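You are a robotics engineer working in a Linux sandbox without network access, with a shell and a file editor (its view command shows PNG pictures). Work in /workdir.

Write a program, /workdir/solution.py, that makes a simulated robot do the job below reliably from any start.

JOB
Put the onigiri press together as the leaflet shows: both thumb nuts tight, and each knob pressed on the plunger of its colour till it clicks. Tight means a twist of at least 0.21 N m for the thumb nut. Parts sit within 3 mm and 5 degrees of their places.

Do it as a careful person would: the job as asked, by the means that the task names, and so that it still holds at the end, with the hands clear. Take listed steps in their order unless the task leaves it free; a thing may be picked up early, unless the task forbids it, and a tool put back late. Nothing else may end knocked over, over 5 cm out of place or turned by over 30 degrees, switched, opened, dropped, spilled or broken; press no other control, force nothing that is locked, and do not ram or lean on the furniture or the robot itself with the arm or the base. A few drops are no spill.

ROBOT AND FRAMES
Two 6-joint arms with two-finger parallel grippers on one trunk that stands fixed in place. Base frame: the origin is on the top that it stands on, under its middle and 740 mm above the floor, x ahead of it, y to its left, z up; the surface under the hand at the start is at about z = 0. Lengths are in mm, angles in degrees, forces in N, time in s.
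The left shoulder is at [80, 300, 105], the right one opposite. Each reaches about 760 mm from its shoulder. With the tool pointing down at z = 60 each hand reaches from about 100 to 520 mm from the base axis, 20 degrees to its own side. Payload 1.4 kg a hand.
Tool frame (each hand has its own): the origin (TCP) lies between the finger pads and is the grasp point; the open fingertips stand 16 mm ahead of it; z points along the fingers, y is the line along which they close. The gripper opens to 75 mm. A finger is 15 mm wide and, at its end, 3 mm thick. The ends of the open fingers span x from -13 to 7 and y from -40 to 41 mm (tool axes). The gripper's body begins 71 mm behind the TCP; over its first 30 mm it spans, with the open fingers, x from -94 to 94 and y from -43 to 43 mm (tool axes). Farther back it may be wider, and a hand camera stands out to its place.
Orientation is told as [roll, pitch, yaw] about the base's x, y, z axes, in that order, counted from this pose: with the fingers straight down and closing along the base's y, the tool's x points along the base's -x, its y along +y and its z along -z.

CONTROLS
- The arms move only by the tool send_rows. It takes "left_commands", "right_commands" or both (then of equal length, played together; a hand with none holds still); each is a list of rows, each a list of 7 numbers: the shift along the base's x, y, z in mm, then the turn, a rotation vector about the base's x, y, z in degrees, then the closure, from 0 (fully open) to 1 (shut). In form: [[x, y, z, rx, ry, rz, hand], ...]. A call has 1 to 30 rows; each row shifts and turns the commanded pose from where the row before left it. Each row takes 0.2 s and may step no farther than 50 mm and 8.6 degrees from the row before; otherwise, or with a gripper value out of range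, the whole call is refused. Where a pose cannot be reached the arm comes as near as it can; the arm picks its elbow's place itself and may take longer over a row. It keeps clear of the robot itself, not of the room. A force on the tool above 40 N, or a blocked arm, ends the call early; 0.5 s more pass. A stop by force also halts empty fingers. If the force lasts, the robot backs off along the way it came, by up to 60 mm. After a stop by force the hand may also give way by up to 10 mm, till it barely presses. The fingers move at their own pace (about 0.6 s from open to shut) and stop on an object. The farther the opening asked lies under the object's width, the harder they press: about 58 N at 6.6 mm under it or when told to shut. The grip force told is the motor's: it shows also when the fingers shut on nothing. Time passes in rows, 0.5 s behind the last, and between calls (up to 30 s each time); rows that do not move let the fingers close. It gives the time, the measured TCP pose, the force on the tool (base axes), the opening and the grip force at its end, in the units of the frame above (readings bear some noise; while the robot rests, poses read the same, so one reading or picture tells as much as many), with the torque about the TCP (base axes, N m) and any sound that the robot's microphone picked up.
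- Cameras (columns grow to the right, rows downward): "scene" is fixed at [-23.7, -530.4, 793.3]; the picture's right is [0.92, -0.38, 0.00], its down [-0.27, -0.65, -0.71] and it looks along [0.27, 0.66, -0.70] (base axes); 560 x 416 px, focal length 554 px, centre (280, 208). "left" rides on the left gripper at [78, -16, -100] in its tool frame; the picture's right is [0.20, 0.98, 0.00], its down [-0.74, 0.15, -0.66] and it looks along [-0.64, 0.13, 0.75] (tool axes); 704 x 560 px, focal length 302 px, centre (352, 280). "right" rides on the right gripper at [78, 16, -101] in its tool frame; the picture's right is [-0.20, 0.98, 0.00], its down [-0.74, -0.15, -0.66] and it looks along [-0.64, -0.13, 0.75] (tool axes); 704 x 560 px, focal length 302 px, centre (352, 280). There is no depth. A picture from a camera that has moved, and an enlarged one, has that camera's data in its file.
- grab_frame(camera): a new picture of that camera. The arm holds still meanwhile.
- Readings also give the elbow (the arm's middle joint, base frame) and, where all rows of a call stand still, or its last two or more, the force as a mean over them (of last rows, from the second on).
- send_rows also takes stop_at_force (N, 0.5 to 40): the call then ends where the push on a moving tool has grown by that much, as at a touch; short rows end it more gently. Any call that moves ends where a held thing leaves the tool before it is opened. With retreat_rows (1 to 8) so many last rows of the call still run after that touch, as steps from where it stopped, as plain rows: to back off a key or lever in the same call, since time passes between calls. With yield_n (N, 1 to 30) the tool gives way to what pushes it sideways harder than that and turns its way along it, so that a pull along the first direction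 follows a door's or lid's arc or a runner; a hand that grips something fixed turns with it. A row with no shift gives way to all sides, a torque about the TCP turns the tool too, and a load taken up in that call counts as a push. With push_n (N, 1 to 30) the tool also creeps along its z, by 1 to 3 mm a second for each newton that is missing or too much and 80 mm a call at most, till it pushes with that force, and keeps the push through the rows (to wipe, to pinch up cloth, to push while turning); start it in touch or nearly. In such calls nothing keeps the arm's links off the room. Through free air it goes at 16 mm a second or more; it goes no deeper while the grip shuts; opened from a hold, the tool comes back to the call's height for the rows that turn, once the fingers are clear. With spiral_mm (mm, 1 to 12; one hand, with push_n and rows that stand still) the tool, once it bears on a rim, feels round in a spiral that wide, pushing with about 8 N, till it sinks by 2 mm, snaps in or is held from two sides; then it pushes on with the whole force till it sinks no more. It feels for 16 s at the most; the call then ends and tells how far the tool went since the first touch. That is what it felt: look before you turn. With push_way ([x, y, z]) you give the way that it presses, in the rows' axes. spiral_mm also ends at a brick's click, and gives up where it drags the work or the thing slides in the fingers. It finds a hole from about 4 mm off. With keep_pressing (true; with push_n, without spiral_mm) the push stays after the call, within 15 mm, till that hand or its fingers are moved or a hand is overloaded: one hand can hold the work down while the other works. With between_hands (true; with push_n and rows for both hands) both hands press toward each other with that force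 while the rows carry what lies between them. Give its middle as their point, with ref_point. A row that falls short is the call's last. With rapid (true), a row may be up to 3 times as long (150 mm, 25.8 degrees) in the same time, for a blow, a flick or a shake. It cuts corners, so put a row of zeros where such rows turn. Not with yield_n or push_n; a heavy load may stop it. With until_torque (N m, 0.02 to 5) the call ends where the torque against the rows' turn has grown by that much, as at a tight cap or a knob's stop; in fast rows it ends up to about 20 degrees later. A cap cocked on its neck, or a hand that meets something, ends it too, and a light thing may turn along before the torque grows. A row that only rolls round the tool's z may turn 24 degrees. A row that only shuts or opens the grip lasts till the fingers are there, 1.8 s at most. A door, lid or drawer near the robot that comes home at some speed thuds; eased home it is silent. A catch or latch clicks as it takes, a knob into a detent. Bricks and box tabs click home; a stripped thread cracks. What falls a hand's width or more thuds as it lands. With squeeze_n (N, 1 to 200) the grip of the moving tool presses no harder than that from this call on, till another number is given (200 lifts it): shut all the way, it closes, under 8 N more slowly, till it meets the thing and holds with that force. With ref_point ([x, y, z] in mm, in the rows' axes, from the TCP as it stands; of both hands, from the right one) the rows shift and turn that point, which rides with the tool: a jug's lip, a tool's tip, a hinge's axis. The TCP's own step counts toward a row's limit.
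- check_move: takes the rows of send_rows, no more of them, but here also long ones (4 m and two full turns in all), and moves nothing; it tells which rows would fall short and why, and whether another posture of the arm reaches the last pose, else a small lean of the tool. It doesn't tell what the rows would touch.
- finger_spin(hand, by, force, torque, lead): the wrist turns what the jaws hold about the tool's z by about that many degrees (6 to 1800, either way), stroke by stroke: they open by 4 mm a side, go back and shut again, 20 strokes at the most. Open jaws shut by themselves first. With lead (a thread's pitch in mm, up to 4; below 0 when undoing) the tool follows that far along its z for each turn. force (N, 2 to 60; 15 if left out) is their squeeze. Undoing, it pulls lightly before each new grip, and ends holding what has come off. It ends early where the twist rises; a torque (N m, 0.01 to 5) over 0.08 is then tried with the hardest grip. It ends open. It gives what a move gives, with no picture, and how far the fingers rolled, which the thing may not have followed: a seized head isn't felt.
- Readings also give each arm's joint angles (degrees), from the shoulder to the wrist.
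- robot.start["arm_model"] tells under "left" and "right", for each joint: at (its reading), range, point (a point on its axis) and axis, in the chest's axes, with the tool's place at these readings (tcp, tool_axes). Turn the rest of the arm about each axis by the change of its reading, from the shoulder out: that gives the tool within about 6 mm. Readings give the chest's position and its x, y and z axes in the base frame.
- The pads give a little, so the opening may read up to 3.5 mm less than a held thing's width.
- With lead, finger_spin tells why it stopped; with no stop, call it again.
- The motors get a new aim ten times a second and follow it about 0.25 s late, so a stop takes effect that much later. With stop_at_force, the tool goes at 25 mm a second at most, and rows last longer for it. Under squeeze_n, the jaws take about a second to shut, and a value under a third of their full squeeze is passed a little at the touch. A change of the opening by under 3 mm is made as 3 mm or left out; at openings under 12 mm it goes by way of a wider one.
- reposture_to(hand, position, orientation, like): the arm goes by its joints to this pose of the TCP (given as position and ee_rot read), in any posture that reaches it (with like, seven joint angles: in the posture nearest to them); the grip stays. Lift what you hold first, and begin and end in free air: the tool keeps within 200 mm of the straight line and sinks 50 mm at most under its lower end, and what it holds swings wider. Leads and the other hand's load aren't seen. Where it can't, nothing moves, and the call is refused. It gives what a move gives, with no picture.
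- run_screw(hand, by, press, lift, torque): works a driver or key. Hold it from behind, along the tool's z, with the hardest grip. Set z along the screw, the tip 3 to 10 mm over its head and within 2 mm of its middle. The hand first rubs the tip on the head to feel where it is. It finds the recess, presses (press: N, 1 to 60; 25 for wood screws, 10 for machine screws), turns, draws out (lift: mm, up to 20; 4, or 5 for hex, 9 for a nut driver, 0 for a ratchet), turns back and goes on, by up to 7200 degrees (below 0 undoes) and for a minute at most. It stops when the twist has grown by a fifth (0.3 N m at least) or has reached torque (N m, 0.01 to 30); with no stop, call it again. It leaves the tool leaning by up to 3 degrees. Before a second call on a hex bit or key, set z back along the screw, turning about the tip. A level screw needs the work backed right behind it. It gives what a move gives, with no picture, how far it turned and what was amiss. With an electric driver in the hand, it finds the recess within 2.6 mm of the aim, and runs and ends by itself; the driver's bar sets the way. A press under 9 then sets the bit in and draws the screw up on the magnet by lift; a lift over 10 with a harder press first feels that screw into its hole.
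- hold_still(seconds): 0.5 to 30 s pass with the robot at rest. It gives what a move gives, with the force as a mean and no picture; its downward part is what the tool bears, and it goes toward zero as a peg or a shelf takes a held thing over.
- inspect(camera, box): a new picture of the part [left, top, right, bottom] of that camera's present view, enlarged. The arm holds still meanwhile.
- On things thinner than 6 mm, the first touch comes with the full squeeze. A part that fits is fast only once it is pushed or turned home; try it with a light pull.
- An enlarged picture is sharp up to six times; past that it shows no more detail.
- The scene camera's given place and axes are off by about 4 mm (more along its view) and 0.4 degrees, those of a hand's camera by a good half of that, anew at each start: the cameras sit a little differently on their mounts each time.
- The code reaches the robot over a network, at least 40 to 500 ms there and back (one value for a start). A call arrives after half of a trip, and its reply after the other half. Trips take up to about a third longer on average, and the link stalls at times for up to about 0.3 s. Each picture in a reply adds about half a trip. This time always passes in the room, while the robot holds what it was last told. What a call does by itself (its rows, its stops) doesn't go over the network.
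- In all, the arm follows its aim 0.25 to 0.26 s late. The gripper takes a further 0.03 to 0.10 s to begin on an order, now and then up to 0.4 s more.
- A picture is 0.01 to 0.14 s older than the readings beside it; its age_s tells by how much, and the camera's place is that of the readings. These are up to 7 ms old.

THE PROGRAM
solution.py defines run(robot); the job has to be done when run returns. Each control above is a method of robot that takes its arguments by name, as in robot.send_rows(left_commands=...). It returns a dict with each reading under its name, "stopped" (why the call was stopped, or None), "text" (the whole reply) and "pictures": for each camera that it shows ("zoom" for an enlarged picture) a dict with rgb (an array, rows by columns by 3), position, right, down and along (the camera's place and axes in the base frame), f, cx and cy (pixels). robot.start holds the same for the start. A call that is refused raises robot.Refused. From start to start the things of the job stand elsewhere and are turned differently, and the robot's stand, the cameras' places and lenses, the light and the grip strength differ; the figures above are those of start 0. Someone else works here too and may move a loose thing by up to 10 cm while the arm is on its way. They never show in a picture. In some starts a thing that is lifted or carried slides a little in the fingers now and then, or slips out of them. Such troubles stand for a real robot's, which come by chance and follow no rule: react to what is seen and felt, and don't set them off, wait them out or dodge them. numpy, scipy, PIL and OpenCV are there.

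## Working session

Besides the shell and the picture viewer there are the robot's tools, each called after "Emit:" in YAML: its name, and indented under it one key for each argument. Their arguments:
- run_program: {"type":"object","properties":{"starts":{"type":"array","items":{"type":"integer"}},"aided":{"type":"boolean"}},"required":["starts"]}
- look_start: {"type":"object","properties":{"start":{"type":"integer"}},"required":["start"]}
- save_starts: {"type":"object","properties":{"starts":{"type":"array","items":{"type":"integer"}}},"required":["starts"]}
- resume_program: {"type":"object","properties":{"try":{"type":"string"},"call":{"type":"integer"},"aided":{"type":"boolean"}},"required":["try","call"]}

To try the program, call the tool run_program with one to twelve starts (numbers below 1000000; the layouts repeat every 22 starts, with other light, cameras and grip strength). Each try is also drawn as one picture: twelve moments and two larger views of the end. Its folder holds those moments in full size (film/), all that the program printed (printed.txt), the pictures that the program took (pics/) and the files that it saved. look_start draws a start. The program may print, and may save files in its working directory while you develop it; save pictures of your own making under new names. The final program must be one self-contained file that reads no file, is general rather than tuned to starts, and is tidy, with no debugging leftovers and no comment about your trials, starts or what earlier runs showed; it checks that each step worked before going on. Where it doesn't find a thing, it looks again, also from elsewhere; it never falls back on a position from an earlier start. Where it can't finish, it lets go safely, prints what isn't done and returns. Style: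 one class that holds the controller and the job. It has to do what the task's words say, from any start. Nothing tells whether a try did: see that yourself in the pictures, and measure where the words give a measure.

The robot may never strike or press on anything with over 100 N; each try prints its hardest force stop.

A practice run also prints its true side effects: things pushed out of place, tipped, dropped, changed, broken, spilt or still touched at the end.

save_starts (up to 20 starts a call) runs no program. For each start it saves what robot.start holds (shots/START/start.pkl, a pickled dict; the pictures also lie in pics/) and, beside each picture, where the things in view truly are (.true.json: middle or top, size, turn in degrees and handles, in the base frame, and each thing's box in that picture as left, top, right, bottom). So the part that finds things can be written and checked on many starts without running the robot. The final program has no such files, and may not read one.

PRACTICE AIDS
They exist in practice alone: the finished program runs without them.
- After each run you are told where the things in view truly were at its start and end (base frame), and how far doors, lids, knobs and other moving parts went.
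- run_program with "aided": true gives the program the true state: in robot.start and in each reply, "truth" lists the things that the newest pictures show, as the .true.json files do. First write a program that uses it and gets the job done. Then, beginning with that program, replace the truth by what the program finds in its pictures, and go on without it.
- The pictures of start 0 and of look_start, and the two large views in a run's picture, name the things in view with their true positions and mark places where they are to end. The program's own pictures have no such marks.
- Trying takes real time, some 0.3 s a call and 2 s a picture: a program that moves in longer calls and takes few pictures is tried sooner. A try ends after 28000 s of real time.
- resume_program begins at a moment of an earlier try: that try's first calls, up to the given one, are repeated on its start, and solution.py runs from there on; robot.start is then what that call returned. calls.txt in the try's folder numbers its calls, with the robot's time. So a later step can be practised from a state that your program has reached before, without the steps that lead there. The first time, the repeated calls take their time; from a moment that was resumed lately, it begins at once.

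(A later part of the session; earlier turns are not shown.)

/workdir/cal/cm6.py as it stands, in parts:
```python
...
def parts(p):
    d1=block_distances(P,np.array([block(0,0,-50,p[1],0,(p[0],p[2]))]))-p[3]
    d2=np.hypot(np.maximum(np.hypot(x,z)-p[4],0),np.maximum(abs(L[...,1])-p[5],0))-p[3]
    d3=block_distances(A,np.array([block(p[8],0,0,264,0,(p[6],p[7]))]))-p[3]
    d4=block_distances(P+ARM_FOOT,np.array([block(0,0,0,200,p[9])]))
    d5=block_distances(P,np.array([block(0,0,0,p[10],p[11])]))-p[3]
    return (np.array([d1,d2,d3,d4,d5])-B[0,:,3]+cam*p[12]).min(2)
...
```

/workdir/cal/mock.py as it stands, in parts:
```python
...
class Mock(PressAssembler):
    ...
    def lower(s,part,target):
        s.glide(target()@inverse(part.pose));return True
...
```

```bash
cd /workdir && cat s/g_motion.py
```

```text
    # ------------------------------------------------------------ planning

    def held(self):
        return next((part for part in self.parts.values() if part.parent is self.tool), None)

    def margins(self, joints):
        """How far each posture lies inside the joints' limits; below 0 it is out of reach."""
        return np.minimum(joints - self.limits[:, 0], self.limits[:, 1] - joints).min(-1)

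    def balls(self, opening=None):
        """The outline of the gripper with what it holds, in the tool's axes."""
        balls, part = gripper_balls(self.reply['left_opening'] if opening is None else opening), self.held()
        if part:
            load = part_balls(part)
            balls = np.r_[balls, np.c_[place(part.pose, load[:, :3]), load[:, 3]]]
        return balls

    def distances(self, points, ignore=()):
        """How far each point (..., 3) lies from the things in the room, the table aside."""
        slant = np.radians(LEAFLET_LEAN)
        distances = (self.leaflet - points[..., 0]) * np.cos(slant) + points[..., 2] * np.sin(slant)
        near = points[..., 0] < 190
        distances[near] = np.minimum(distances[near], block_distances(points[near], ROBOT_BLOCKS))
        for part in self.parts.values():
            if part.pose is None or part.parent is self.tool or any(part is other for other in ignore):
                continue
            local = place(inverse(self.where(part)), points)
            near = (abs(local - part.middle) < abs(part.corners - part.middle).max(0) + 70).all(-1)
            distances[near] = np.minimum(distances[near], block_distances(local[near], part.blocks))
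        return distances

    def clearances(self, poses, balls, ignore=()):
        """For each tool pose, how far the balls and the wrist stay from the things in the room."""
        wrist, radii = wrist_balls(np.asarray(poses))
        points = np.concatenate([spread_out(poses, balls[:, :3]), wrist], 1)
        return (self.distances(points, ignore) - np.r_[balls[:, 3], radii]).min(1)

    def raised(self, pose, height, balls, spare=18):
        """A posture above the pose with all balls over that height, leaning outward if it must."""
        outward = unit((pose[:3, 3] - ARM_FOOT) * [1, 1, 0])
        changes = sorted(product(range(-24, 64, 4), (0, -30, 30, 60, 100, -70, -120)), key=lambda pair: np.abs(pair).sum())
        options = np.array([frame(pose[:3, 3] + slide * outward, frame(turn=tilt * np.cross(outward, UP))[:3, :3] @ pose[:3, :3])
                            for tilt, slide in changes])
        options[:, 2, 3] += np.maximum(height - lowest(options, balls), 0)
        joints = motor_angles(options, self.errors)
        reachable = np.flatnonzero(self.margins(joints) > 1.5)
        for batch in np.array_split(reachable, [4, 20]):
            fine = (elbow_room(options[batch]) > spare - 10) & (self.clearances(options[batch], balls) > spare + 1)
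            if fine.any():
                return joints[batch[fine.argmax()]]
        return None

    def leg(self, start, end):
        """Close postures from one to the other: straight up or down if one is over the other."""
        first, last = true_poses(np.array([start, end]), self.errors)
        if length((last - first)[:2, 3]) < 35 and abs(end[5] - start[5]) < 30:
            path = motor_angles([first] + straight(first, last, 6, 1.5), self.errors)
            if self.margins(path).min() > 0:
                return path
        return np.linspace(start, end, int(abs(end - start).max() / 1.5) + 2)

    def route(self, goal):
        """Postures from the present one to the goal that pass over all that stands on the table."""
        balls, start = self.balls(), self.tool.joints
        ends = true_poses(np.array([start, goal]), self.errors)
        end_room, end_height = self.clearances(ends, balls), lowest(ends, balls)
        for spare, height in product((18, 10, 4), (0, 105, 135, 165, 200, 240)):
            corners = [start, *[self.raised(end, height, balls, spare) for end in ends if height], goal]
            if any(corner is None for corner in corners):
                continue
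            path = np.concatenate([self.leg(a, b) for a, b in zip(corners, corners[1:])])
            poses = true_poses(path, self.errors)
            room, above = self.clearances(poses, balls), lowest(poses, balls)
            sideways = length((poses[:, None, :2, 3] - ends[:, :2, 3]))
            turned = abs(path[:, None, 5] - [start[5], goal[5]])
            away = np.maximum(sideways + turned / 2 - 15, 0)
            need_room = np.minimum(spare, (np.minimum(end_room - 2.5, 10) + 0.15 * away).min(1))
            climb = min(spare / 12, 0.8) * np.maximum(away - 25, 0)
            need_height = np.minimum(98, (end_height - 3 + climb).min(1))
            if (room > need_room).all() and (above > need_height).all() and self.allowed(path):
                return path
        return None

    def allowed(self, path, opening=None):
        """Whether the robot, which keeps well clear of itself, would go through these postures."""
        poses = tool_poses(path[np.unique(np.linspace(0, len(path) - 1, 24, dtype=int))])
        if elbow_room(poses).min() > 45:
            return True
        if opening and abs(opening - self.reply['left_opening']) > 3:
            self.open_to(opening)
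        lead = tool_poses(np.linspace(self.tool.joints, path[0], 5)[1:-1])
        reply = self.robot.check_move(left_commands=rows_through([self.command, *lead, *poses], self.closure))
        short = re.search(r'short: row ([\d, ]+)', reply['text'])
        return not short or max(map(int, re.findall(r'\d+', short[1]))) <= len(lead)

    # ------------------------------------------------------------ moving

    def take(self, reply):
        """Takes in the readings of a reply."""
        self.reply = reply
        self.halt = reply['stopped'] or ('out of reach' if 'out of reach' in reply['text'] else None)
        self.snapped |= any(word in str(reply.get('heard')) for word in ('snap', 'click'))
        self.follow(read_pose(reply))

    def send(self, readings, **options):
        """Commands these poses, one a row or more. Gives False if the robot stopped early."""
        readings = [pose for start, end in zip([self.command, *readings], readings)
                    for pose in straight(start, end, 48, 25 if options.get('rapid') else 8.5)]
        rows = rows_through([self.command, *readings], self.closure)
        for first in range(0, len(rows), 30):
            self.take(self.robot.send_rows(left_commands=rows[first:first + 30], **options))
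            if self.halt:
                self.command = self.tool.reading
                return False
            self.command = readings[min(first + 29, len(rows) - 1)]
        return True

    def move(self, readings, **options):
        """The same for a move through free air, which nothing should stop."""
        if not self.send(readings, **options):
            raise Trouble('the arm was stopped: %s' % self.halt)

    def rows_along(self, path, shift=32, turn=7.5):
        """Poses a row apart along a dense path of postures, with a gentle start and end."""
        poses = np.concatenate([[self.command], tool_poses(path)[1:]])
        steps = [gap(a, b) for a, b in zip(poses, poses[1:])]
        progress = np.r_[0, np.cumsum([max(length(step[:3]) / shift, length(step[3:]) / turn, 1e-6) for step in steps])]
        count = int(progress[-1] + 2)
        paces = np.r_[0.5, np.ones(count - 2), 0.5]
        rows = []
        for mark in np.cumsum(paces) / paces.sum() * progress[-1]:
            i = min(np.searchsorted(progress, mark), len(steps)) - 1
            rows.append(poses[i] @ twisted(steps[i] * (mark - progress[i]) / (progress[i + 1] - progress[i])))
        return rows

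    def travel(self, goal):
        """Goes to a posture through free air."""
        for _ in range(3):
            path = self.route(goal) if self.margins(goal) > 0 else None
            if path is None:
                raise Trouble('no free way for the arm')
            if self.send(self.rows_along(path)):
                lag = gap(self.tool.reading, self.command)
                self.said('lag', lag)
                if length(lag[:3]) > 5 or length(lag[3:]) > 2.5:
                    self.command = self.tool.reading
                return
            if self.reply['stopped']:
                break
        raise Trouble('the arm was stopped: %s' % self.halt)

    def readings_for(self, poses):
        joints = motor_angles(poses, self.errors)
        if self.margins(joints).min() < -0.5:
            raise Trouble('a pose is out of reach')
        return tool_poses(joints)

    def glide(self, goal, shift=12, **options):
        """Moves the tool straight to a true pose. Gives False if it was stopped."""
        return self.send(straight(self.command, self.readings_for([goal])[0], shift), **options)

    def settle(self, goal, tolerance=0.5):
        """Brings the tool onto a true pose close by, against the friction of its joints."""
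        for _ in range(5):
            reading = self.readings_for([goal])[0]
            miss = gap(self.tool.reading, reading)
            if length(miss[:3]) < tolerance and length(miss[3:]) < 1.5 * tolerance:
                return
            if not self.send(straight(self.command, self.command @ twisted(0.8 * miss))):
                return

    def open_to(self, opening):
        self.closure = closure_for(opening)
        self.send([self.command] * 2)

    # ------------------------------------------------------------ looking

    def look(self, *parts):
        """Takes a picture, enlarged to these parts if any are named, and learns from it."""
        box = None
        if parts:
            points = np.concatenate([place(self.where(part, self.camera), part.corners) for part in parts])
            spots = np.clip(pixels(self.lens, points[points[:, 2] > 20]), 0, self.frame_size)
            low, high = (spots.min(0), spots.max(0)) if len(spots) else (0, self.frame_size)
            size = np.clip(((high - low + 50) / self.frame_size).max(), 0.3, 1) * self.frame_size
            corner = np.clip((low + high - size) / 2, 0, self.frame_size - size)
            if size[0] < 0.85 * self.frame_size[0]:
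                box = [int(value) for value in (*corner, *(corner + size))]
        reply = self.robot.inspect(camera='left', box=box) if box else self.robot.grab_frame(camera='left')
        view = make_view(reply['pictures']['zoom' if box else 'left'])
        self.follow(view.read @ inverse(self.mount))
        fits = self.track(view)
        self.detect(view)
        return fits

    def in_view(self, joints, points):
        """For each posture and point, how well the camera would see it, from 0 to 1."""
        cameras = true_poses(joints, self.errors) @ self.camera.pose
        rays = points - cameras[:, None, :3, 3]
        seen = rays @ cameras[:, :3, :3]
        covered = silhouette(self.lens, place(inverse(self.camera.pose), gripper_faces(self.reply['left_opening'])))
        if self.held():
            covered |= silhouette(self.lens, place(self.where(self.held(), self.camera), self.held().mesh.faces))
        room = cv2.distanceTransform(np.pad(1 - covered[1:-1, 1:-1], 1), cv2.DIST_L2, 3)
        room[420:] = 0
        spots = np.int32(np.clip(pixels(self.lens, seen), 0, self.frame_size - 1))
        free = room[spots[..., 1], spots[..., 0]] * seen[..., 2] / self.lens.f
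        steep = -unit(rays)[..., 2]
        behind = np.min([block_distances(points - share * rays, ROBOT_BLOCKS) for share in (0.15, 0.3, 0.5)], 0)
        return (np.clip((free - 10) / 45, 0, 1) * np.clip((steep - 0.35) / 0.4, 0, 1)
                * np.clip((620 - length(rays)) / 220, 0, 1) * (behind > 10)), length(rays)

    def view_points(self, points, weights=None, close=False):
        """Goes to a posture from which the camera sees many of the points, and not the last one again."""
        random = np.random.default_rng(len(self.visited))
        joints = random.uniform([-115, -50, 15, 30, 50, -110], [115, 60, 135, 86, 130, 110], (5000, 6))
        joints[:, 3] = np.minimum(random.uniform(150, 195, len(joints)) - joints[:, 1:3].sum(1), 85)
        joints = joints[(self.margins(joints) > 2) & (joints[:, 1:4].sum(1) > 145)]
        balls = self.balls()
        joints = joints[lowest(true_poses(joints, self.errors), balls) > 112]
        worth, distance = self.in_view(joints, points)
        worth = worth * (np.clip(1.3 - distance / 700, 0, 1) if close else 1)
        worth = np.average(worth, 1, weights)
        effort = abs((joints - self.tool.joints) * [1.5, 1, 1, 1, 1, 0.7]).max(1)
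        worth = worth * (1 - effort / 500)
        for earlier in self.visited[-3:]:
            worth *= 0.6 + 0.4 * np.clip(abs(joints - earlier).max(1) / 30, 0, 1)
        for best in np.argsort(-worth)[:40]:
            room = self.clearances(true_poses(joints[[best]], self.errors), balls)[0]
            if room > 25 and self.route(joints[best]) is not None:
                self.visited.append(joints[best])
                return self.travel(joints[best])
        raise Trouble('no place to look from')

    def survey(self, wanted):
        """Looks round until the wanted parts are found, first where they seem or were last seen to be."""
        grid = np.array([(x, y, 15) for x in range(20, 600, 45) for y in range(-260, 800, 45)], float)
        grid = grid[(length(grid - ARM_FOOT) < 660) & (block_distances(grid, ROBOT_BLOCKS) > 25)]
        unseen, checked = np.ones(len(grid)), {}
        for _ in range(24):
            missing = [part for part in wanted if not part.sure]
            if not missing:
                return True
            hinted = [part for part in missing if part.pose is not None and checked.get(part.name, 0) < 2]
            if hinted:
                part = min(hinted, key=lambda part: length((self.where(part) - self.where(self.tool))[:2, 3]))
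                checked[part.name] = checked.get(part.name, 0) + 1
                part.score *= 0.5
                self.view_points(place(self.where(part), part.corners[::len(part.corners) // 8]), close=True)
            else:
                likely = np.ones(len(grid))
                if self.base.pose is not None:
                    likely += 4 * (abs(grid[:, 1] - self.base.pose[1, 3] + 40) < 300) * (grid[:, 0] < self.leaflet)
                self.view_points(grid, unseen * likely)
            self.look()
            if hinted and not part.sure:
                self.look(part)
            unseen *= 1 - 0.9 * self.in_view(self.tool.joints[None], grid)[0][0] ** 2
            self.place_leaflet()
        return all(part.sure for part in wanted)

    def place_leaflet(self):
        """The leaflet stands behind all the parts."""
        if self.bar.sure:
            farthest = max(place(self.where(part), part.corners)[:, 0].max() for part in self.known())
            self.reached = max(self.reached, farthest)
            self.leaflet = self.reached + 14


    def find(self, part):
        if not self.survey([part]):
            raise Trouble('the %s is not to be found' % part.name)
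```

```bash
cd /workdir && cat s/h_handle.py
```

```text
    # ------------------------------------------------------------ choosing a grip

    def strain(self, poses):
        """A cost for each true tool pose that grows toward the joints' limits; infinite beyond."""
        joints = motor_angles(poses, self.errors)
        margins = self.margins(joints)
        return np.where(margins > 1.5, np.exp(-np.maximum(margins, 0) / 5) + abs(joints[:, 5]) / 900, np.inf)

    def stroke_costs(self, poses, rise):
        """The cost of moving the tool between each pose (..., 4, 4) and the one that far above it."""
        costs = np.full(poses.shape[:-2], np.inf)
        downward = poses[..., 2, 2] < -0.5
        if downward.any():
            low = poses[downward]
            costs[downward] = self.strain(low) + self.strain(flat(z=rise) @ low) + 3 * (1 + low[:, 2, 2])
        return costs

    def seat_costs(self, part, holds):
        """For each of the part's seats and each pose of the tool on the part, the cost of fitting it."""
        return self.stroke_costs(np.array(self.seats(part))[:, None] @ holds, ENTRIES[part.kind] + 12)

    def backed_off(self, poses, part, spare=14):
        """The tool poses drawn back along the fingers, till these stand clear over the part."""
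        poses = np.array(poses)
        top = place(self.where(part), part.corners)[:, 2].max()
        tips = poses[..., 2, 3] + 16 * poses[..., 2, 2]
        back = np.maximum(top + spare - tips, 0) / np.minimum(poses[..., 2, 2], -0.5)
        poses[..., :3, 3] += poses[..., :3, 2] * back[..., None]
        return poses

    def gripper_room(self, poses, opening, part):
        """For each pose, how far the empty gripper stays from the table and from all things but this part."""
        balls = gripper_balls(opening)
        room = np.minimum(self.clearances(poses, balls, [part]), lowest(poses, balls[balls[:, 3] > 0]))
        return np.where(lowest(poses, balls) > 0.5, room, -1)

    def room_along(self, start, end, opening, part):
        return self.gripper_room([start] + straight(start, end, 15), opening, part).min()

    def put_room(self, part, pose, width):
        """The room for lowering the part till the tool has this pose, and for letting go."""
        return self.room_along(flat(z=ENTRIES[part.kind] + 12) @ pose, pose, width + 8, part) + 2

    def detour_costs(self, ways):
        """The cost of grips that can't seat the part but stand it up, lay it on its side, or only move it."""
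        return np.select([abs(ways.tilt - 7) < 58, abs(ways.tilt - 7) < 146], [9, 16], 23) + abs(ways.tilt) / 40

    def choose_grip(self, part):
        """The easiest grip that takes the part, if possible one that can also fit it."""
        ways = grips(part)
        ways = chosen(ways, np.isfinite(self.stroke_costs(self.where(part) @ ways.pose, 8)))
        picks = self.where(part) @ ways.pose
        hovers = self.backed_off(picks, part)
        if not len(picks):
            return None
        costs = (np.r_[self.seat_costs(part, ways.pose), self.detour_costs(ways)[None]] + ways.cost
                 + self.stroke_costs(picks, 8) + self.strain(hovers)
                 + np.maximum(10 - np.minimum(elbow_room(picks), elbow_room(hovers)), 0) / 6)
        seats, best, approaches = self.seats(part), None, {}
        for goal, i in zip(*np.unravel_index(np.argsort(costs, axis=None), costs.shape)):
            if costs[goal, i] >= (best.cost if best else np.inf):
                break
            way = chosen(ways, i)
            if i not in approaches:
                approaches[i] = self.approach(part, way, hovers[i], picks[i])
            opening, squeeze = approaches[i]
            if goal < len(seats) and costs[goal, i] + squeeze < (best.cost if best else np.inf):
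                room = self.put_room(part, seats[goal] @ way.pose, way.width)
                squeeze = max(squeeze, (14 - room) / 5) if room > 4 else np.inf
            if costs[goal, i] + squeeze < (best.cost if best else np.inf):
                stroke = [hovers[i], picks[i] @ frame((0, 0, 1.5)), flat(z=8) @ picks[i]]
                if self.allowed(motor_angles(stroke, self.errors), opening):
                    best = Record(way=way, opening=opening, cost=costs[goal, i] + squeeze)
                else:
                    approaches[i] = opening, np.inf
        return best

    def approach(self, part, way, hover, pose):
        """The best opening for coming down on the part, and a cost for the lack of room."""
        balls = gripper_balls(way.width + 6)
        if (block_distances(place(way.pose, balls[:, :3]), part.blocks) - balls[:, 3]).min() < 1:
            return 0, np.inf
        best = 0, np.inf
        for wider, cost in ((6, 1.5), (12, 0.4), (24, 0)):
            opening = min(way.width + wider, 75)
            room = self.room_along(hover, pose, opening, part)
            if room < 0.5:
                break
            cost += max(14 - room, 0) / 5 + max(4 - room, 0)
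            best = min(best, (opening, cost), key=lambda option: option[1])
        return best

    def choose_seat(self, part):
        """Which of its seats the gripped part can be lowered onto, if any."""
        hold, seats = inverse(part.pose), self.seats(part)
        costs = self.seat_costs(part, hold[None])[:, 0]
        for i in np.flatnonzero(np.isfinite(costs)):
            room = self.put_room(part, seats[i] @ hold, self.width)
            costs[i] += max(14 - room, 0) / 5 if room > 2.5 else np.inf
        return costs.argmin() if np.isfinite(costs.min()) else None

    def free_spots(self, part):
        """Some roomy spots on the table, in easy reach and within the area where the parts lay."""
        spots = np.array([(x, y, 5) for x in range(120, 540, 15) for y in range(-200, 760, 15)
                          if cv2.pointPolygonTest(self.work_area, (x, y), True) > -5], float)
        room = self.distances(spots, [part])
        worth = np.minimum(room, 70) - abs(length(spots - ARM_FOOT) - 290) / 10
        found = []
        for spot in spots[np.argsort(-worth)]:
            if len(found) < 10 and all(length(spot - other) > 45 for other in found):
                found.append(spot * [1, 1, 0])
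        return np.array(found)

    def choose_rest(self, part):
        """A pose on the table for the gripped part, as upright as the grip allows and handy for the next."""
        ways = grips(part)
        ways = chosen(ways, (ways.tilt % 10 == 0) & (ways.cost < 1.5))
        fitting = self.seat_costs(part, ways.pose)
        for i in np.flatnonzero(np.isfinite(fitting.min(0))):
            pose = self.seats(part)[fitting[:, i].argmin()] @ ways.pose[i]
            fitting[:, i] += 0 if self.gripper_room([pose], ways.width[i] + 8, part)[0] > 4 else np.inf
        onward = np.minimum(fitting.min(0), self.detour_costs(ways)) + ways.cost
        balls, outline, options = gripper_balls(self.width + 12), part_balls(part), []
        for tilt in range(-54, 56, 3):
            tool = frame(turn=(0, -tilt, 0)) @ frame(turn=DOWN)
            tool[:3, 3] = -place(tool @ part.pose, part.middle) * [1, 1, 0] - UP * lowest([tool @ part.pose], outline)
            slant = lean(tool @ part.pose)
            sideways = 76 < slant < 108 and part.kind not in ('plate', 'bar')
            if (slant < 22 or sideways) and lowest([tool], balls[balls[:, 3] > 0]) > 3 and lowest([tool], balls) > 0:
                options.append((abs(slant - 90 * sideways) / 6 + (tilt / 35) ** 2 + 20 * sideways, tool))
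        if not options:
            return None
        tool = min(options, key=lambda option: option[0])[1]
        puts = np.array([flat(*spot, yaw) @ tool for spot in self.free_spots(part) for yaw in range(0, 360, 15)])
        costs = self.stroke_costs(puts, 15)
        for i in np.flatnonzero(np.isfinite(costs)):
            room = min(self.gripper_room(puts[[i]], self.width + 24, part)[0],
                       self.distances(place(puts[i] @ part.pose, outline[:, :3]), [part]).min() - 6)
            costs[i] += max(25 - room, 0) / 5 + max(20 - elbow_room(puts[[i]])[0], 0) if room > 3 else np.inf
        for i in np.argsort(costs)[:60]:
            if np.isfinite(costs[i]):
                picks = settled(puts[i] @ part.pose) @ ways.pose
                clear = lowest(picks, balls[balls[:, 3] > 0][::3]) > 3
                costs[i] += np.min(self.stroke_costs(picks[clear], 25) + onward[clear], initial=40) - 50
        return puts[costs.argmin()] @ part.pose if np.isfinite(costs.min()) else None

    # ------------------------------------------------------------ picking

    def pick(self, part):
        """Finds the part and grips it."""
        for _ in range(8):
            self.find(part)
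            plan, planned_at = self.choose_grip(part), self.where(part)
            if plan is None:
                raise Trouble('there is no way to grip the %s' % part.name)
            self.said('plan', part.name, plan.way.tilt, plan.opening, plan.cost)

            def unmoved():
                shift = gap(planned_at, self.where(part))
                return part.sure and length(shift[:3]) < 6 and length(shift[3:6 if part.period else 5]) < 8

            def grip_pose():
                return self.where(part) @ plan.way.pose

            self.closure = closure_for(plan.opening)
            above = self.raised(self.backed_off(grip_pose(), part), 105, self.balls(plan.opening))
            if above is not None:
                self.travel(above)
                self.look()
            if not unmoved():
                continue
            self.travel(motor_angles([self.backed_off(grip_pose(), part)], self.errors)[0])
            if part.name not in self.look(part) and part.name not in self.look():
                self.lose(part)
            if not unmoved() or self.room_along(self.where(self.tool), grip_pose(), plan.opening, part) < -1:
                continue
            if plan.opening < plan.way.width + 20:
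                self.settle(self.backed_off(grip_pose(), part, 5))
                self.look(part)
            if self.glide(grip_pose(), stop_at_force=14) or length(gap(self.where(self.tool), grip_pose())[:3]) < 3:
                self.settle(grip_pose(), 0.9)
                if self.grip(part, plan.way):
                    return
            self.open_to(plan.opening)
            self.glide(self.backed_off(self.where(self.tool), part))
            self.lose(part)
        raise Trouble('the %s could not be gripped' % part.name)

    def grip(self, part, way):
        """Shuts the fingers on the part, which squares it between the pads."""
        self.open_to(0)
        self.said('grip', part.name, self.reply['left_opening'], way.width)
        if abs(self.reply['left_opening'] - way.width + 1) > 4:
            return False
        self.attach(part, self.tool, (0.4, 3, 0.4, 2, 0.7, 3))
        self.constrain(part, self.tool, inverse(way.pose), [0, 16, 0, 6, 0, 6 * way.square], way.jaws)
        self.width = self.reply['left_opening']
        return True

    def holding(self):
        return self.reply['left_opening'] > max(self.width - 9, 4)

    def check_hold(self):
        if not self.holding():
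            raise Trouble('the %s slipped out of the fingers' % self.held().name)

    def lose(self, part):
        """Takes the part to be missing. Unless it stood on the table, it may now lie anyhow."""
        pose = self.where(part)
        part.fallen = part.fallen or lean(pose) > 3 or pose[2, 3] > 4
        self.assume(part, None, flat(*pose[:2, 3], yaw=heading(pose)), 5 * ON_TABLE)
        part.sure, part.score = False, 0

    # ------------------------------------------------------------ placing

    def lift(self, height):
        """Raises the tool straight up by the height, or as far as it can go."""
        start = self.where(self.tool)
        poses = [flat(z=z) @ start for z in np.arange(1, height + 1)]
        reach = np.cumprod(self.margins(motor_angles(poses, self.errors)) > 0.7).sum()
        if reach:
            self.glide(poses[reach - 1], 8)

    def carry(self, part, pose):
        """Brings the gripped part to this pose."""
        self.travel(motor_angles([pose @ inverse(part.pose)], self.errors)[0])
        self.check_hold()

    def line_up(self, part, target, height, tolerance=0.6):
        """Holds the part this high over the pose that target() gives, by pictures of both."""
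        for _ in range(5):
            self.settle(flat(z=height) @ target() @ inverse(part.pose), tolerance)
            self.check_hold()
            self.look(part, *self.under(part))
            miss = gap(flat(z=height) @ target(), self.where(part))
            self.said('line_up', part.name, height, miss, 'hand', six(part.pose))
            if length(miss[:2]) < 1.3 * tolerance and length(miss[3:]) < 2 * tolerance:
                return

    def lower(self, part, target, radii=(0, 2.5, 4, 0)):
        """Lowers the part onto the target pose and feels round where it catches. Tells if it got there."""
        goal = self.readings_for([flat(z=-3) @ target() @ inverse(part.pose)])[0]
        goal = frame((self.command - self.tool.reading)[:3, 3] * [1, 1, 0]) @ goal
        for radius in radii:
            if radius:
                caught = flat(z=self.tool.reading[2, 3] - goal[2, 3] - 6) @ goal
                self.send([frame(caught[:3, 3] + [*polar(radius, angle), 0],
                                 flat(yaw=radius / 3 * np.sin(np.radians(2.5 * angle)))[:3, :3] @ goal[:3, :3])
                           for angle in range(0, 721, 45)])
                self.check_hold()
            self.send(straight(self.command, goal, 4), stop_at_force=10)
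            self.check_hold()
            miss = (self.where(part) - target())[2, 3]
            self.said('lowered', gap(target(), self.where(part)), self.reply['left_contact_force'], self.reply['stopped'])
            if miss < 2.2:
                return True
        return False

    def release(self, part, parent, wider=12):
        """Takes the push off the part and opens the fingers a little."""
        self.attach(part, parent, (0.7, 0.7, 0.7, 1, 1, 1.5))
        push = gap(self.tool.reading, self.command)
        if length(push[:3]) > 4 or length(push[3:]) > 2:
            self.send(straight(self.command, self.tool.reading))
        self.open_to(min(self.width + wider, 75))

    def withdraw(self, part):
        self.lift(max(place(self.where(part), part.corners)[:, 2].max() + 28 - self.where(self.tool)[2, 3], 10))

    def put_down(self, part):
        """Sets the gripped part on a free spot of the table."""
        rest = self.choose_rest(part)
        if rest is None:
            raise Trouble('there is no free spot for the %s' % part.name)
        self.said('put_down', part.name, six(rest), lean(rest))
        self.carry(part, flat(z=12) @ rest)
        self.look()
        self.settle(flat(z=6) @ rest @ inverse(part.pose), 1.5)
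        self.lower(part, lambda: rest, [0])
        self.release(part, None)
        self.assume(part, None, settled(part.pose), 3 * ON_TABLE)
        self.withdraw(part)
        part.fallen = lean(part.pose) > 45
        fit = self.look(part).get(part.name)
        if part.fallen or not (fit and fit.good):
            part.fallen = True
            self.lose(part)
```

```bash
cd /workdir && cat s/i_job.py s/z_dev.py x/full.py cal/mock.py cal/off.py
```

```text
    # ------------------------------------------------------------ where the parts belong

    def press_axes(self):
        """The base's pose with x toward the robot's right, where the round mould belongs."""
        pose = self.where(self.base)
        return pose if pose[1, 0] < 0 else pose @ flat(yaw=180)

    def seat(self, part):
        """Where the part comes to rest when it is let down in its place, before any pressing or turning."""
        if part.kind == 'plate':
            return self.press_axes() @ flat(z=SLAB_TOP)
        if part.kind == 'bar':
            return self.press_axes() @ flat(z=SHOULDER)
        if part.kind == 'nut':
            side = -1 if part.name.startswith('first') else 1
            return self.press_axes() @ flat(side * POST, 0, THREAD_TOP - NUT_LEAD_IN)
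        stud = self.where(self.plate) @ flat(PITCH * (list(COLOURS).index(part.shape) - 1))
        if part.kind == 'ring':
            return stud @ flat(z=PLATE_TOP)
        below = self.where(self.under(part)[0], None)
        if part.kind == 'plunger':
            return stud @ flat(*place(inverse(stud), below[:3, 3])[:2], STUD_TOP)
        return stud @ flat(*place(inverse(stud) @ below, STEM_TOP * UP)[:2], STUD_TOP + STEM_TOP - KNOB_BORE)

    def under(self, part):
        """The part that it goes on or into, if that is small enough to be pictured with it."""
        name = {'ring': 'mould plate', 'plunger': '%s ring' % part.shape, 'knob': '%s plunger' % part.shape}
        return [self.parts[name[part.kind]]] if part.kind in name else []

    def seats(self, part):
        return [self.seat(part) @ flat(yaw=turn) for turn in range(0, 360, part.period or 15)]

    def misplacement(self, part):
        """How far the part is from its place, as a twist."""
        seat = self.seat(part)
        if part.kind == 'nut' and part.fast:
            seat = seat @ flat(z=SHOULDER + BAR_TOP - THREAD_TOP + NUT_LEAD_IN)
        turn = heading(inverse(seat) @ self.where(part))
        if part.period and part.kind != 'nut':
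            turn = part.period * round(turn / part.period)
        return gap(seat @ flat(yaw=turn), self.where(part))

    def in_place(self, part):
        if part.parent is not self.base:
            return False
        miss = self.misplacement(part)
        return length(miss[:2]) < 3 and abs(miss[2]) < 3 and length(miss[3:5]) < 4 and abs(miss[5]) < 5.5

    def confirm(self, part):
        """Looks at a part that was just fitted, from elsewhere if need be, and tells if it is in place."""
        seen = part.name in self.look(part, *self.under(part))
        for _ in range(3):
            if seen and self.in_place(part):
                break
            self.view_points(place(self.where(part), part.corners[::len(part.corners) // 8]), close=True)
            seen |= part.name in self.look(part, *self.under(part))
        self.said('confirm', part.name, seen, self.misplacement(part))
        if not seen:
            self.lose(part)
        if not self.in_place(part):
            return False
        if part.kind in ('plate', 'ring', 'plunger', 'bar'):
            seat = inverse(self.where(self.base)) @ self.where(part) @ inverse(twisted(self.misplacement(part)))
            self.loosen(part, [0, 0, 1, 1, 1, 0])
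            self.constrain(part, self.base, seat, [0, 0, 25, 25, 25, 0])
        return True

    # ------------------------------------------------------------ the steps

    def fit(self, part):
        """Takes a part from where it lies and lets it down in its place, or sets it down for a better grip."""
        if self.held() is not part:
            self.pick(part)
            self.lift(25)
            self.check_hold()
            self.look(part)
        entry, seat = ENTRIES[part.kind], self.choose_seat(part)
        if seat is None:
            return self.put_down(part)

        def target():
            return self.seats(part)[seat]

        self.carry(part, flat(z=entry + 10) @ target())
        self.look()
        for _ in range(3):
            self.line_up(part, target, entry + 3)
            if self.lower(part, target):
                break
            self.glide(flat(z=entry + 4) @ target() @ inverse(part.pose), 6)
            self.look()
        else:
            raise Trouble('the %s does not go into its place' % part.name)
        if part.kind == 'knob':
            self.press_home(part, target)
        self.release(part, self.base)
        self.withdraw(part)
        self.confirm(part)

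    def press_home(self, knob, target):
        """Presses the gripped knob straight down, ever harder, till it clicks."""
        upright = self.where(knob) @ inverse(knob.pose)
        joints, trim = motor_angles([upright], self.errors)[0], np.zeros(6)

        def pressing(force):
            return tool_poses(joints[None] + yielding(joints, knob.pose[:3, 3], -force) + trim)[0]

        self.snapped, force = False, 0
        while not self.snapped and self.reply['left_contact_force'][2] < 36 and force < 60:
            force += 3
            pushed = self.send(straight(self.command, pressing(force), 3))
            self.said('press', force, self.reply['left_contact_force'], self.reply['left_torque'], gap(upright, self.where(self.tool)), self.tool.joints - joints, joint_angles(self.command[None])[0] - self.tool.joints)
            if not pushed:
                break
            level = flat(z=self.where(self.tool)[2, 3] - upright[2, 3]) @ upright
            trim += 0.5 * (motor_angles([level], self.errors)[0] - self.tool.joints)
        knob.fast = self.snapped
        trim[:] = 0
        self.send(straight(self.command, pressing(0), 5))

    def choose_sweep(self, nut):
        """The grip that turns the nut farthest in one stroke, with the nut's first and last angle."""
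        seat, angles, best = self.seat(nut), np.arange(0, 720, 5), None
        turned = np.array([seat @ flat(yaw=angle) for angle in angles])
        ways = grips(nut)
        for way in [chosen(ways, np.argmax(ways.square & (ways.tilt == tilt))) for tilt in range(-35, 40, 5)]:
            high, low = flat(z=6) @ turned @ way.pose, flat(z=-10) @ turned @ way.pose
            free = np.all([self.margins(motor_angles(poses, self.errors)) > 3.5 for poses in (high, low)], 0)
            free[free] = self.clearances(flat(z=10) @ low[free], gripper_balls(48), [nut, self.base, self.bar]) > 7
            edges = np.flatnonzero(np.diff(np.r_[0, free, 0])).reshape(-1, 2)
            for first, after in edges:
                span = angles[after - 1] - angles[first] - 5
                worth = min(span // 45 * 45, 180) - 3 * abs(way.tilt)
                if span >= 45 and (best is None or worth > best.worth):
                    spare = (span - min(span // 45 * 45, 180)) / 2
                    best = Record(way=way, first=angles[after - 1] - spare, last=angles[first] + 5 + spare, worth=worth)
        if best is None:
            raise Trouble('the %s cannot be turned there' % nut.name)
        return best

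    def tighten(self, nut):
        """Screws the nut down, stroke by stroke about its own axis, till the twist is well over the mark."""
        sweep, turned = self.choose_sweep(nut), 0
        self.said('sweep', sweep.way.tilt, sweep.first, sweep.last)

        def angle():
            """The nut's angle, counted for the flats on which a stroke would begin."""
            return sweep.first + 4 - (sweep.first + 4 - heading(inverse(self.seat(nut)) @ self.where(nut))) % 45

        def arc_of(start, end, rise, hold):
            axis = self.seat(nut)
            height = (inverse(axis) @ self.where(nut))[2, 3] + rise
            angles = np.linspace(start, end, int(abs(end - start) / 16) + 2)
            return list(self.readings_for([axis @ flat(z=height, yaw=turn) @ hold for turn in angles]))

        self.closure, now = closure_for(48), angle()
        start = self.seat(nut) @ flat(z=self.misplacement(nut)[2] + 1.5, yaw=now) @ sweep.way.pose
        self.travel(motor_angles([self.backed_off(start, nut)], self.errors)[0])
        self.look(nut)
        self.glide(start)
        while not nut.fast:
            if turned > 9 * 360:
                raise Trouble('the %s does not come tight' % nut.name)
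            self.move(arc_of(now, angle(), 1.5, sweep.way.pose), rapid=True)
            self.look(nut)
            now = angle()
            nut.pose = nut.pose @ flat(yaw=now - heading(inverse(self.seat(nut)) @ self.where(nut)))
            self.settle(flat(z=1.5) @ self.where(nut) @ sweep.way.pose, 2)
            if not self.grip(nut, sweep.way):
                raise Trouble('the %s could not be gripped' % nut.name)
            aim, hold = sweep.last, inverse(nut.pose)

            def reached():
                return now + 90 - (now + 90 - heading(inverse(self.seat(nut)) @ self.where(nut))) % 360

            if not self.send(arc_of(now, aim, -3, hold)[1:], until_torque=0.3, rapid=True):
                aim = reached()
                while not nut.fast and aim > sweep.last:
                    aim -= 4
                    self.send(arc_of(aim, aim, -3, hold) * 2)
                    self.said('twist', aim, reached(), self.reply['left_torque'], self.reply['left_contact_force'])
                    nut.fast = self.reply['left_torque'][2] > TIGHT and reached() - aim > 3.5
            self.said('stroke', now, reached(), (inverse(self.seat(nut)) @ self.where(nut))[:3, 3], self.reply['left_torque'], self.reply['left_contact_force'])
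            turned, now = turned + now - reached(), reached()
            self.release(nut, self.base, 20)
        self.withdraw(nut)
        if not self.confirm(nut):
            nut.fast = False
            raise Trouble('the %s has jammed above the bar' % nut.name)

    # ------------------------------------------------------------ the job

    def park_right_arm(self):
        """Draws the right hand up and back, out of the left arm's way."""
        poses = [read_pose(self.robot.start, 'right')]
        for goal in (frame((370, -297, 150), DOWN), flat(260, -420, 160, -30) @ frame(turn=DOWN)):
            poses += straight(poses[-1], goal, 30, 7)
        self.take(self.robot.send_rows(right_commands=rows_through(poses, 0.0)))

    def done(self, part):
        return self.in_place(part) and (part.fast or part.kind not in ('nut', 'knob'))

    def steps(self):
        """The parts in the leaflet's order."""
        return [part for kind in ENTRIES for part in self.parts.values() if part.kind == kind]

    def recover(self):
        """After a mishap: gets the hand clear and empty."""
        part = self.held()
        if part and not self.holding():
            self.lose(part)
        if self.held() and part.kind == 'nut' and self.misplacement(part)[2] < 2 > length(self.misplacement(part)[:2]) / 2:
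            self.release(part, self.base)
            self.withdraw(part)
        elif self.held():
            self.put_down(part)
        else:
            self.open_to(max(self.reply['left_opening'], 44))
            self.lift(40)

    def begin(self):
        self.park_right_arm()
        self.lift(25)
        self.look()
        self.survey(list(self.parts.values()))
        spots = [self.where(part)[:2, 3] for part in self.known()]
        self.work_area = cv2.convexHull(np.float32(spots))

    def step(self, part):
        if not self.survey([self.base]):
            raise Trouble('the base is not to be found')
        if part.kind == 'nut' and part.parent is self.base:
            self.tighten(part)
        else:
            self.fit(part)

    def assemble(self):
        troubled = False
        for part in self.steps():
            for _ in range(10):
                if self.done(part):
                    break
                try:
                    if troubled:
                        self.recover()
                    troubled = False
                    self.step(part)
                except (Trouble, self.robot.Refused) as trouble:
                    self.mishap(trouble)
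                    troubled = True
            self.finished(part)
            if not self.done(part):
                return

# ---------------------------------------------------------------- DEV ONLY
import time, pickle, os, traceback
np.set_printoptions(precision=2, suppress=True, linewidth=200)
class Spy:
    def __init__(s, robot): s.r = robot; s.start = robot.start; s.Refused = robot.Refused; s.n = 0; s.t = 0; s.last = None
    def __getattr__(s, name):
        def call(**k):
            s.n += 1; r = getattr(s.r, name)(**k); s.t = r.get('time_s', s.t); s.last = r
            if name not in ('grab_frame', 'inspect'):
                t = r['text']; extra = [l for l in t.splitlines() if not l.startswith(('left_', 'right_', 'time_s', 'chest', 'left joints', 'right joints'))]
                if (extra or r.get('stopped')) and 'every row' not in t: LOG('   <', name, r.get('stopped'), ' | '.join(l for l in extra if not l.startswith('stopped'))[:300])
            return r
        return call
T0 = time.time(); LOGF = open('log.txt', 'w'); SPY = []
def LOG(*a):
    print(f'[{SPY[0].n} t{SPY[0].t:.0f}]' if SPY else '', *a, file=LOGF, flush=True)
def six(T): return np.r_[T[:3, 3], rotation_vector(T[:3, :3])]
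class Dev(PressAssembler):
    npic = 0
    def __init__(s, robot):
        SPY.append(Spy(robot)); s.notes = []; super().__init__(SPY[0])
    def note(s, view, part, fit, contrast=None):
        s.view = view
        if fit is not None: s.notes.append((part, fit, contrast))
    def look(s, *a, **k):
        s.notes = []; s.view = None; t0 = time.process_time(); fits = super().look(*a, **k)
        if s.view is not None:
            im = s.view.rgb[..., ::-1].copy()
            for part, fit, contrast in s.notes:
                if contrast is None or fit.good:
                    for (u, v), e in zip(pixels(s.view, place(fit.pose, fit.points)), fit.errors):
                        cv2.circle(im, (int(u * 8 - 4), int(v * 8 - 4)), 7, ((255, 0, 0) if fit.fair else (0, 0, 255)) if abs(e) < 1.2 else (0, 0, 0), -1, cv2.LINE_AA, 3)
            cv2.imwrite(f'fit{SPY[0].n:04d}.jpg', im)
        LOG(f'  look x{(s.view.f if s.view else 0) / s.lens.f:.1f} {time.process_time() - t0:.1f}s', '; '.join(
            f"{''.join(w[:3] for w in p.name.split())}{'' if c is None else '?'}{'' if f.good else '~' if f.fair else '!'} q{f.quality:.2f} v{f.share:.1f}" + (f' s{f.surprise:.0f}' if getattr(f, 'surprise', 0) > 6 else '') + (f' c{f.colour:.1f}' if f.colour < .6 else '')
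            for p, f, c in s.notes if (c is None and f.share > .25) or f.good))
        return fits
    def state(s):
        for p in s.parts.values():
            if p.pose is not None: LOG('    ', p.name, 'sure' if p.sure else 'hint', six(s.where(p)))
        LOG('    errors', s.errors, 'cam', gap(s.mount, s.camera.pose))
    def mishap(s, t):
        LOG('MISHAP', repr(t), '|', ' < '.join(f'{f.name}:{f.lineno}' for f in traceback.extract_tb(t.__traceback__)[::-1]))
    def finished(s, part):
        LOG('DONE' if s.done(part) else 'FAILED', part.name, 'wall', round(time.time() - T0)); s.checkpoint(part.name.replace(' ', '_'))
    def said(s, *w): LOG(*[round(float(x), 2) if isinstance(x, (float, np.floating)) else x for x in w])
    def checkpoint(s, name):
        LOG('CHECKPOINT', name, 'call', SPY[0].n)
        pickle.dump((SPY[0].n, {k: v for k, v in vars(s).items() if k not in ('robot', 'notes', 'view')}), open(name + '.pkl', 'wb'))
    @classmethod
    def restore(cls, robot, path):
        s = cls.__new__(cls); SPY.append(Spy(robot)); SPY[0].n, d = pickle.load(open('/workdir/runs/' + path + '.pkl', 'rb'))
        vars(s).update(d); s.robot = SPY[0]; s.notes = []
        for p in s.parts.values(): vars(p).setdefault('fast', False)
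        vars(s).setdefault('snapped', False); vars(s).setdefault('halt', None); vars(s).setdefault('work_area', np.float32([[100,0],[500,0],[500,400],[100,400]]))
        return s
def run(robot):
    a = Dev(robot) if not FROM else Dev.restore(robot, FROM)
    try:
        if not FROM:
            a.begin(); LOG('survey', len(a.known()), len(a.visited)); a.checkpoint('survey')
        a.assemble()
        print('END', [p.name for p in a.steps() if not a.done(p)], 'cpu', round(time.process_time()))
    except Exception:
        LOG(traceback.format_exc()); a.checkpoint('error'); print('CRASH')
    a.state()
from off import *
def keepout(Ts,opening):
    p=[9.14,43.63,17.55,114.04,53.38,-5.59,49.4,-5.84,-1.29,78.14,34.31,55.23];Ts=np.array(Ts);Q=joint_angles(Ts);sw=np.radians(-Q[:,0]);U=np.c_[np.cos(sw),np.sin(sw),0*sw]
    B=gripper_balls(opening);P=np.einsum('nij,kj->nki',Ts[:,:3,:3],B[:,:3])+Ts[:,None,:3,3]-ARM_FOOT
    V=np.cross(UP,U);L=np.stack([(P*U[:,None]).sum(-1),(P*V[:,None]).sum(-1),P[...,2]],-1)
    q2=np.radians(Q[:,1])[:,None];x,z=L[...,0]-20,L[...,2]-105
    A=np.stack([x*np.cos(q2)-z*np.sin(q2),L[...,1],x*np.sin(q2)+z*np.cos(q2)],-1)
    d=[block_distances(P,np.array([block(0,0,-50,50.6,0,(15.3,89.2))]))-21.3,np.hypot(np.maximum(np.hypot(x,z)-29.3,0),np.maximum(abs(L[...,1])-7.9,0))-21.3,
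       block_distances(A,np.array([block(-20,0,0,264,0,(30,16.9))]))-21.3,block_distances(P+ARM_FOOT,np.array([block(0,0,0,200,55)]))]
    return (np.array(d)-B[:,3]-4.5*(B[:,0]>20)).min((0,2))+4
class Bot:
    Refused=KeyError
    def __init__(s,start): s.start=start;s.T=read_pose(start);s.opening=75;s.checks=0;s.rows=0;s.block=0
    def walk(s,rows):
        T=s.T;short=[]
        for i,r in enumerate(rows):
            G=frame(T[:3,3]+r[:3],frame(turn=r[3:6])[:3,:3]@T[:3,:3]);P=np.array(straight(T,G,6,3))
            ok=(keepout(P,s.opening)>0)&(s.a.margins(joint_angles(P))>-1.5)
            if not ok.all():
                short.append(i+1);n=ok.argmin()
                if s.real: return (P[n-1] if n else T),short
            T=G
        return T,short
    def check_move(s,left_commands):
        s.checks+=1;s.real=False;T,short=s.walk(left_commands)
        return {'text':'would fall short: row '+', '.join(map(str,short))+' (' if short else 'ok'}
    def send_rows(s,left_commands=None,right_commands=None,**k):
        short=[]
        if left_commands:
            s.real=True;s.rows+=len(left_commands);s.T,short=s.walk(left_commands);s.opening=max(75.5*(1-left_commands[-1][6]),s.block)
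        if short: s.a.log.append('SHORT')
        return dict(left_position=s.T[:3,3],left_ee_rot=Rotation.from_matrix(s.T[:3,:3]@DOWN).as_euler('xyz',degrees=True),left_opening=s.opening,stopped=None,text='out of reach' if short else '',left_contact_force=[0,0,0],left_torque=[0,0,0])
class Mock(PressAssembler):
    def look(s,*p,**k): return {x.name:1 for x in s.parts.values()}
    def said(s,*w):
        if w[0]=='plan': s.log.append('%s:%d/%.0f'%(''.join(x[:2] for x in w[1].split()),w[2],w[4]))
    def mishap(s,t):
        import traceback
        s.log.append('**%s@%s**'%(str(t)[:28],'<'.join(f.name for f in traceback.extract_tb(t.__traceback__)[::-1][:3])));s.bad+=1
    def finished(s,p):
        if not s.done(p): s.log.append('FAILED r%.0f'%length((s.where(p)[:3,3]-ARM_FOOT)[:2]))
    def grip(s,part,way):
        s.robot.block=way.width-1;return super().grip(part,way)
    def release(s,part,parent,*a,**k):
        s.robot.block=0;super().release(part,parent,*a,**k)
    def lower(s,part,target):
        s.glide(target()@inverse(part.pose));return True
    def press_home(s,k,t): k.fast=True
    def tighten(s,nut):
        s.choose_sweep(nut);nut.fast=True;nut.pose=nut.pose@flat(z=-8)
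def mock(k):
    a=layout(k);a.__class__=Mock;a.robot=Bot(a.robot.start);a.robot.a=a;a.log=[];a.bad=0
    a.work_area=cv2.convexHull(np.float32([a.where(p)[:2,3] for p in a.known()]));a.lift(25)
    return a
if __name__=='__main__':
    for k in map(int,sys.argv[1:]):
        t0=time.time();a=mock(k);a.assemble()
        print(k,'%.0fs'%(time.time()-t0),'chk',a.robot.checks,*[x for x in a.log if ':' not in x or float(x.split('/')[-1])>3.5 or '**' in x][:9],'picks',sum('/' in x for x in a.log),flush=True)
import os;os.environ['OMP_NUM_THREADS']='1';os.environ['OPENBLAS_NUM_THREADS']='1'
import sys,pickle,glob,time,json
exec(compile(''.join(open(f).read() for f in sorted(glob.glob('/workdir/s/[a-x]_*.py'))),'/tmp/off_src.py','exec'))
open('/tmp/off_src.py','w').write(''.join(open(f).read() for f in sorted(glob.glob('/workdir/s/[a-x]_*.py'))))
np.set_printoptions(precision=2, suppress=True, linewidth=200)
def six(T): return np.r_[T[:3, 3], rotation_vector(T[:3, :3])]
def tpose(t):
    T=flat(*t['centre'][:2],0,t['yaw']);n=t['name']
    return T@flat(0,-4.3 if 'triangle' in n else .8 if 'heart' in n else 0)
def restore(path):
    s=PressAssembler.__new__(PressAssembler);vars(s).update(pickle.load(open('/workdir/runs/'+path+'.pkl','rb'))[1]);return s
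FILL={7:[('green knob',250,420)],3:[('thumb nut',300,430)],20:[('thumb nut',330,350)]}
def layout(k):
    a=PressAssembler(Record(start=pickle.load(open(f'/workdir/shots/{k}/start.pkl','rb'))))
    th=json.load(open(f'/workdir/shots/{k}/pics/000_right.true.json'))['things']+[dict(name=n,centre=[x,y,0],yaw=0) for n,x,y in FILL.get(k,[])]
    for t in th:
        for p in a.parts.values():
            if p.pose is None and (t['name'].split()[-2:]==p.name.split()[-2:] or p.kind=='base' and 'press base' in t['name']):
                a.assume(p,None,tpose(t),ON_TABLE);p.sure=True;break
    a.place_leaflet();return a
```

```bash
cd /workdir/cal && python3 - <<'E'
import re
t=open('mock.py').read()
t=t.replace("def lower(s,part,target):","def lower(s,part,target,radii=None):")
t=t.replace("return {x.name:1 for x in s.parts.values()}","return {x.name:Record(good=True) for x in s.parts.values()}")
open('mock.py','w').write(t)
E
(timeout 560 python3 mock.py 0 1 2 3 4 5 6 7 8 9 10 > /tmp/m1.txt 2>&1 & timeout 560 python3 mock.py 11 12 13 14 15 16 17 18 19 20 21 > /tmp/m2.txt 2>&1; wait); cut -c1-260 /tmp/m1.txt /tmp/m2.txt
```

```text
0 7s chk 15 picks 13
1 12s chk 53 heri:0/10 trri:40/4 yekn:-15/4 picks 14
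2 11s chk 25 heri:45/5 picks 13
3 11s chk 26 grkn:-15/6 picks 13
4 10s chk 28 picks 13
5 11s chk 26 picks 13
6 10s chk 21 picks 13
7 11s chk 26 picks 13
8 11s chk 30 trri:-10/4 picks 13
9 10s chk 14 picks 13
10 10s chk 17 picks 13
11 8s chk 22 picks 13
12 8s chk 18 picks 13
13 9s chk 29 picks 13
14 10s chk 24 yekn:-10/5 picks 13
15 10s chk 23 picks 13
16 11s chk 21 mopl:10/4 sethnu:-15/8 picks 13
17 11s chk 23 picks 13
18 11s chk 17 heri:10/4 picks 13
19 10s chk 17 picks 13
20 12s chk 25 heri:5/4 picks 13
21 9s chk 19 ropl:0/6 picks 13
```

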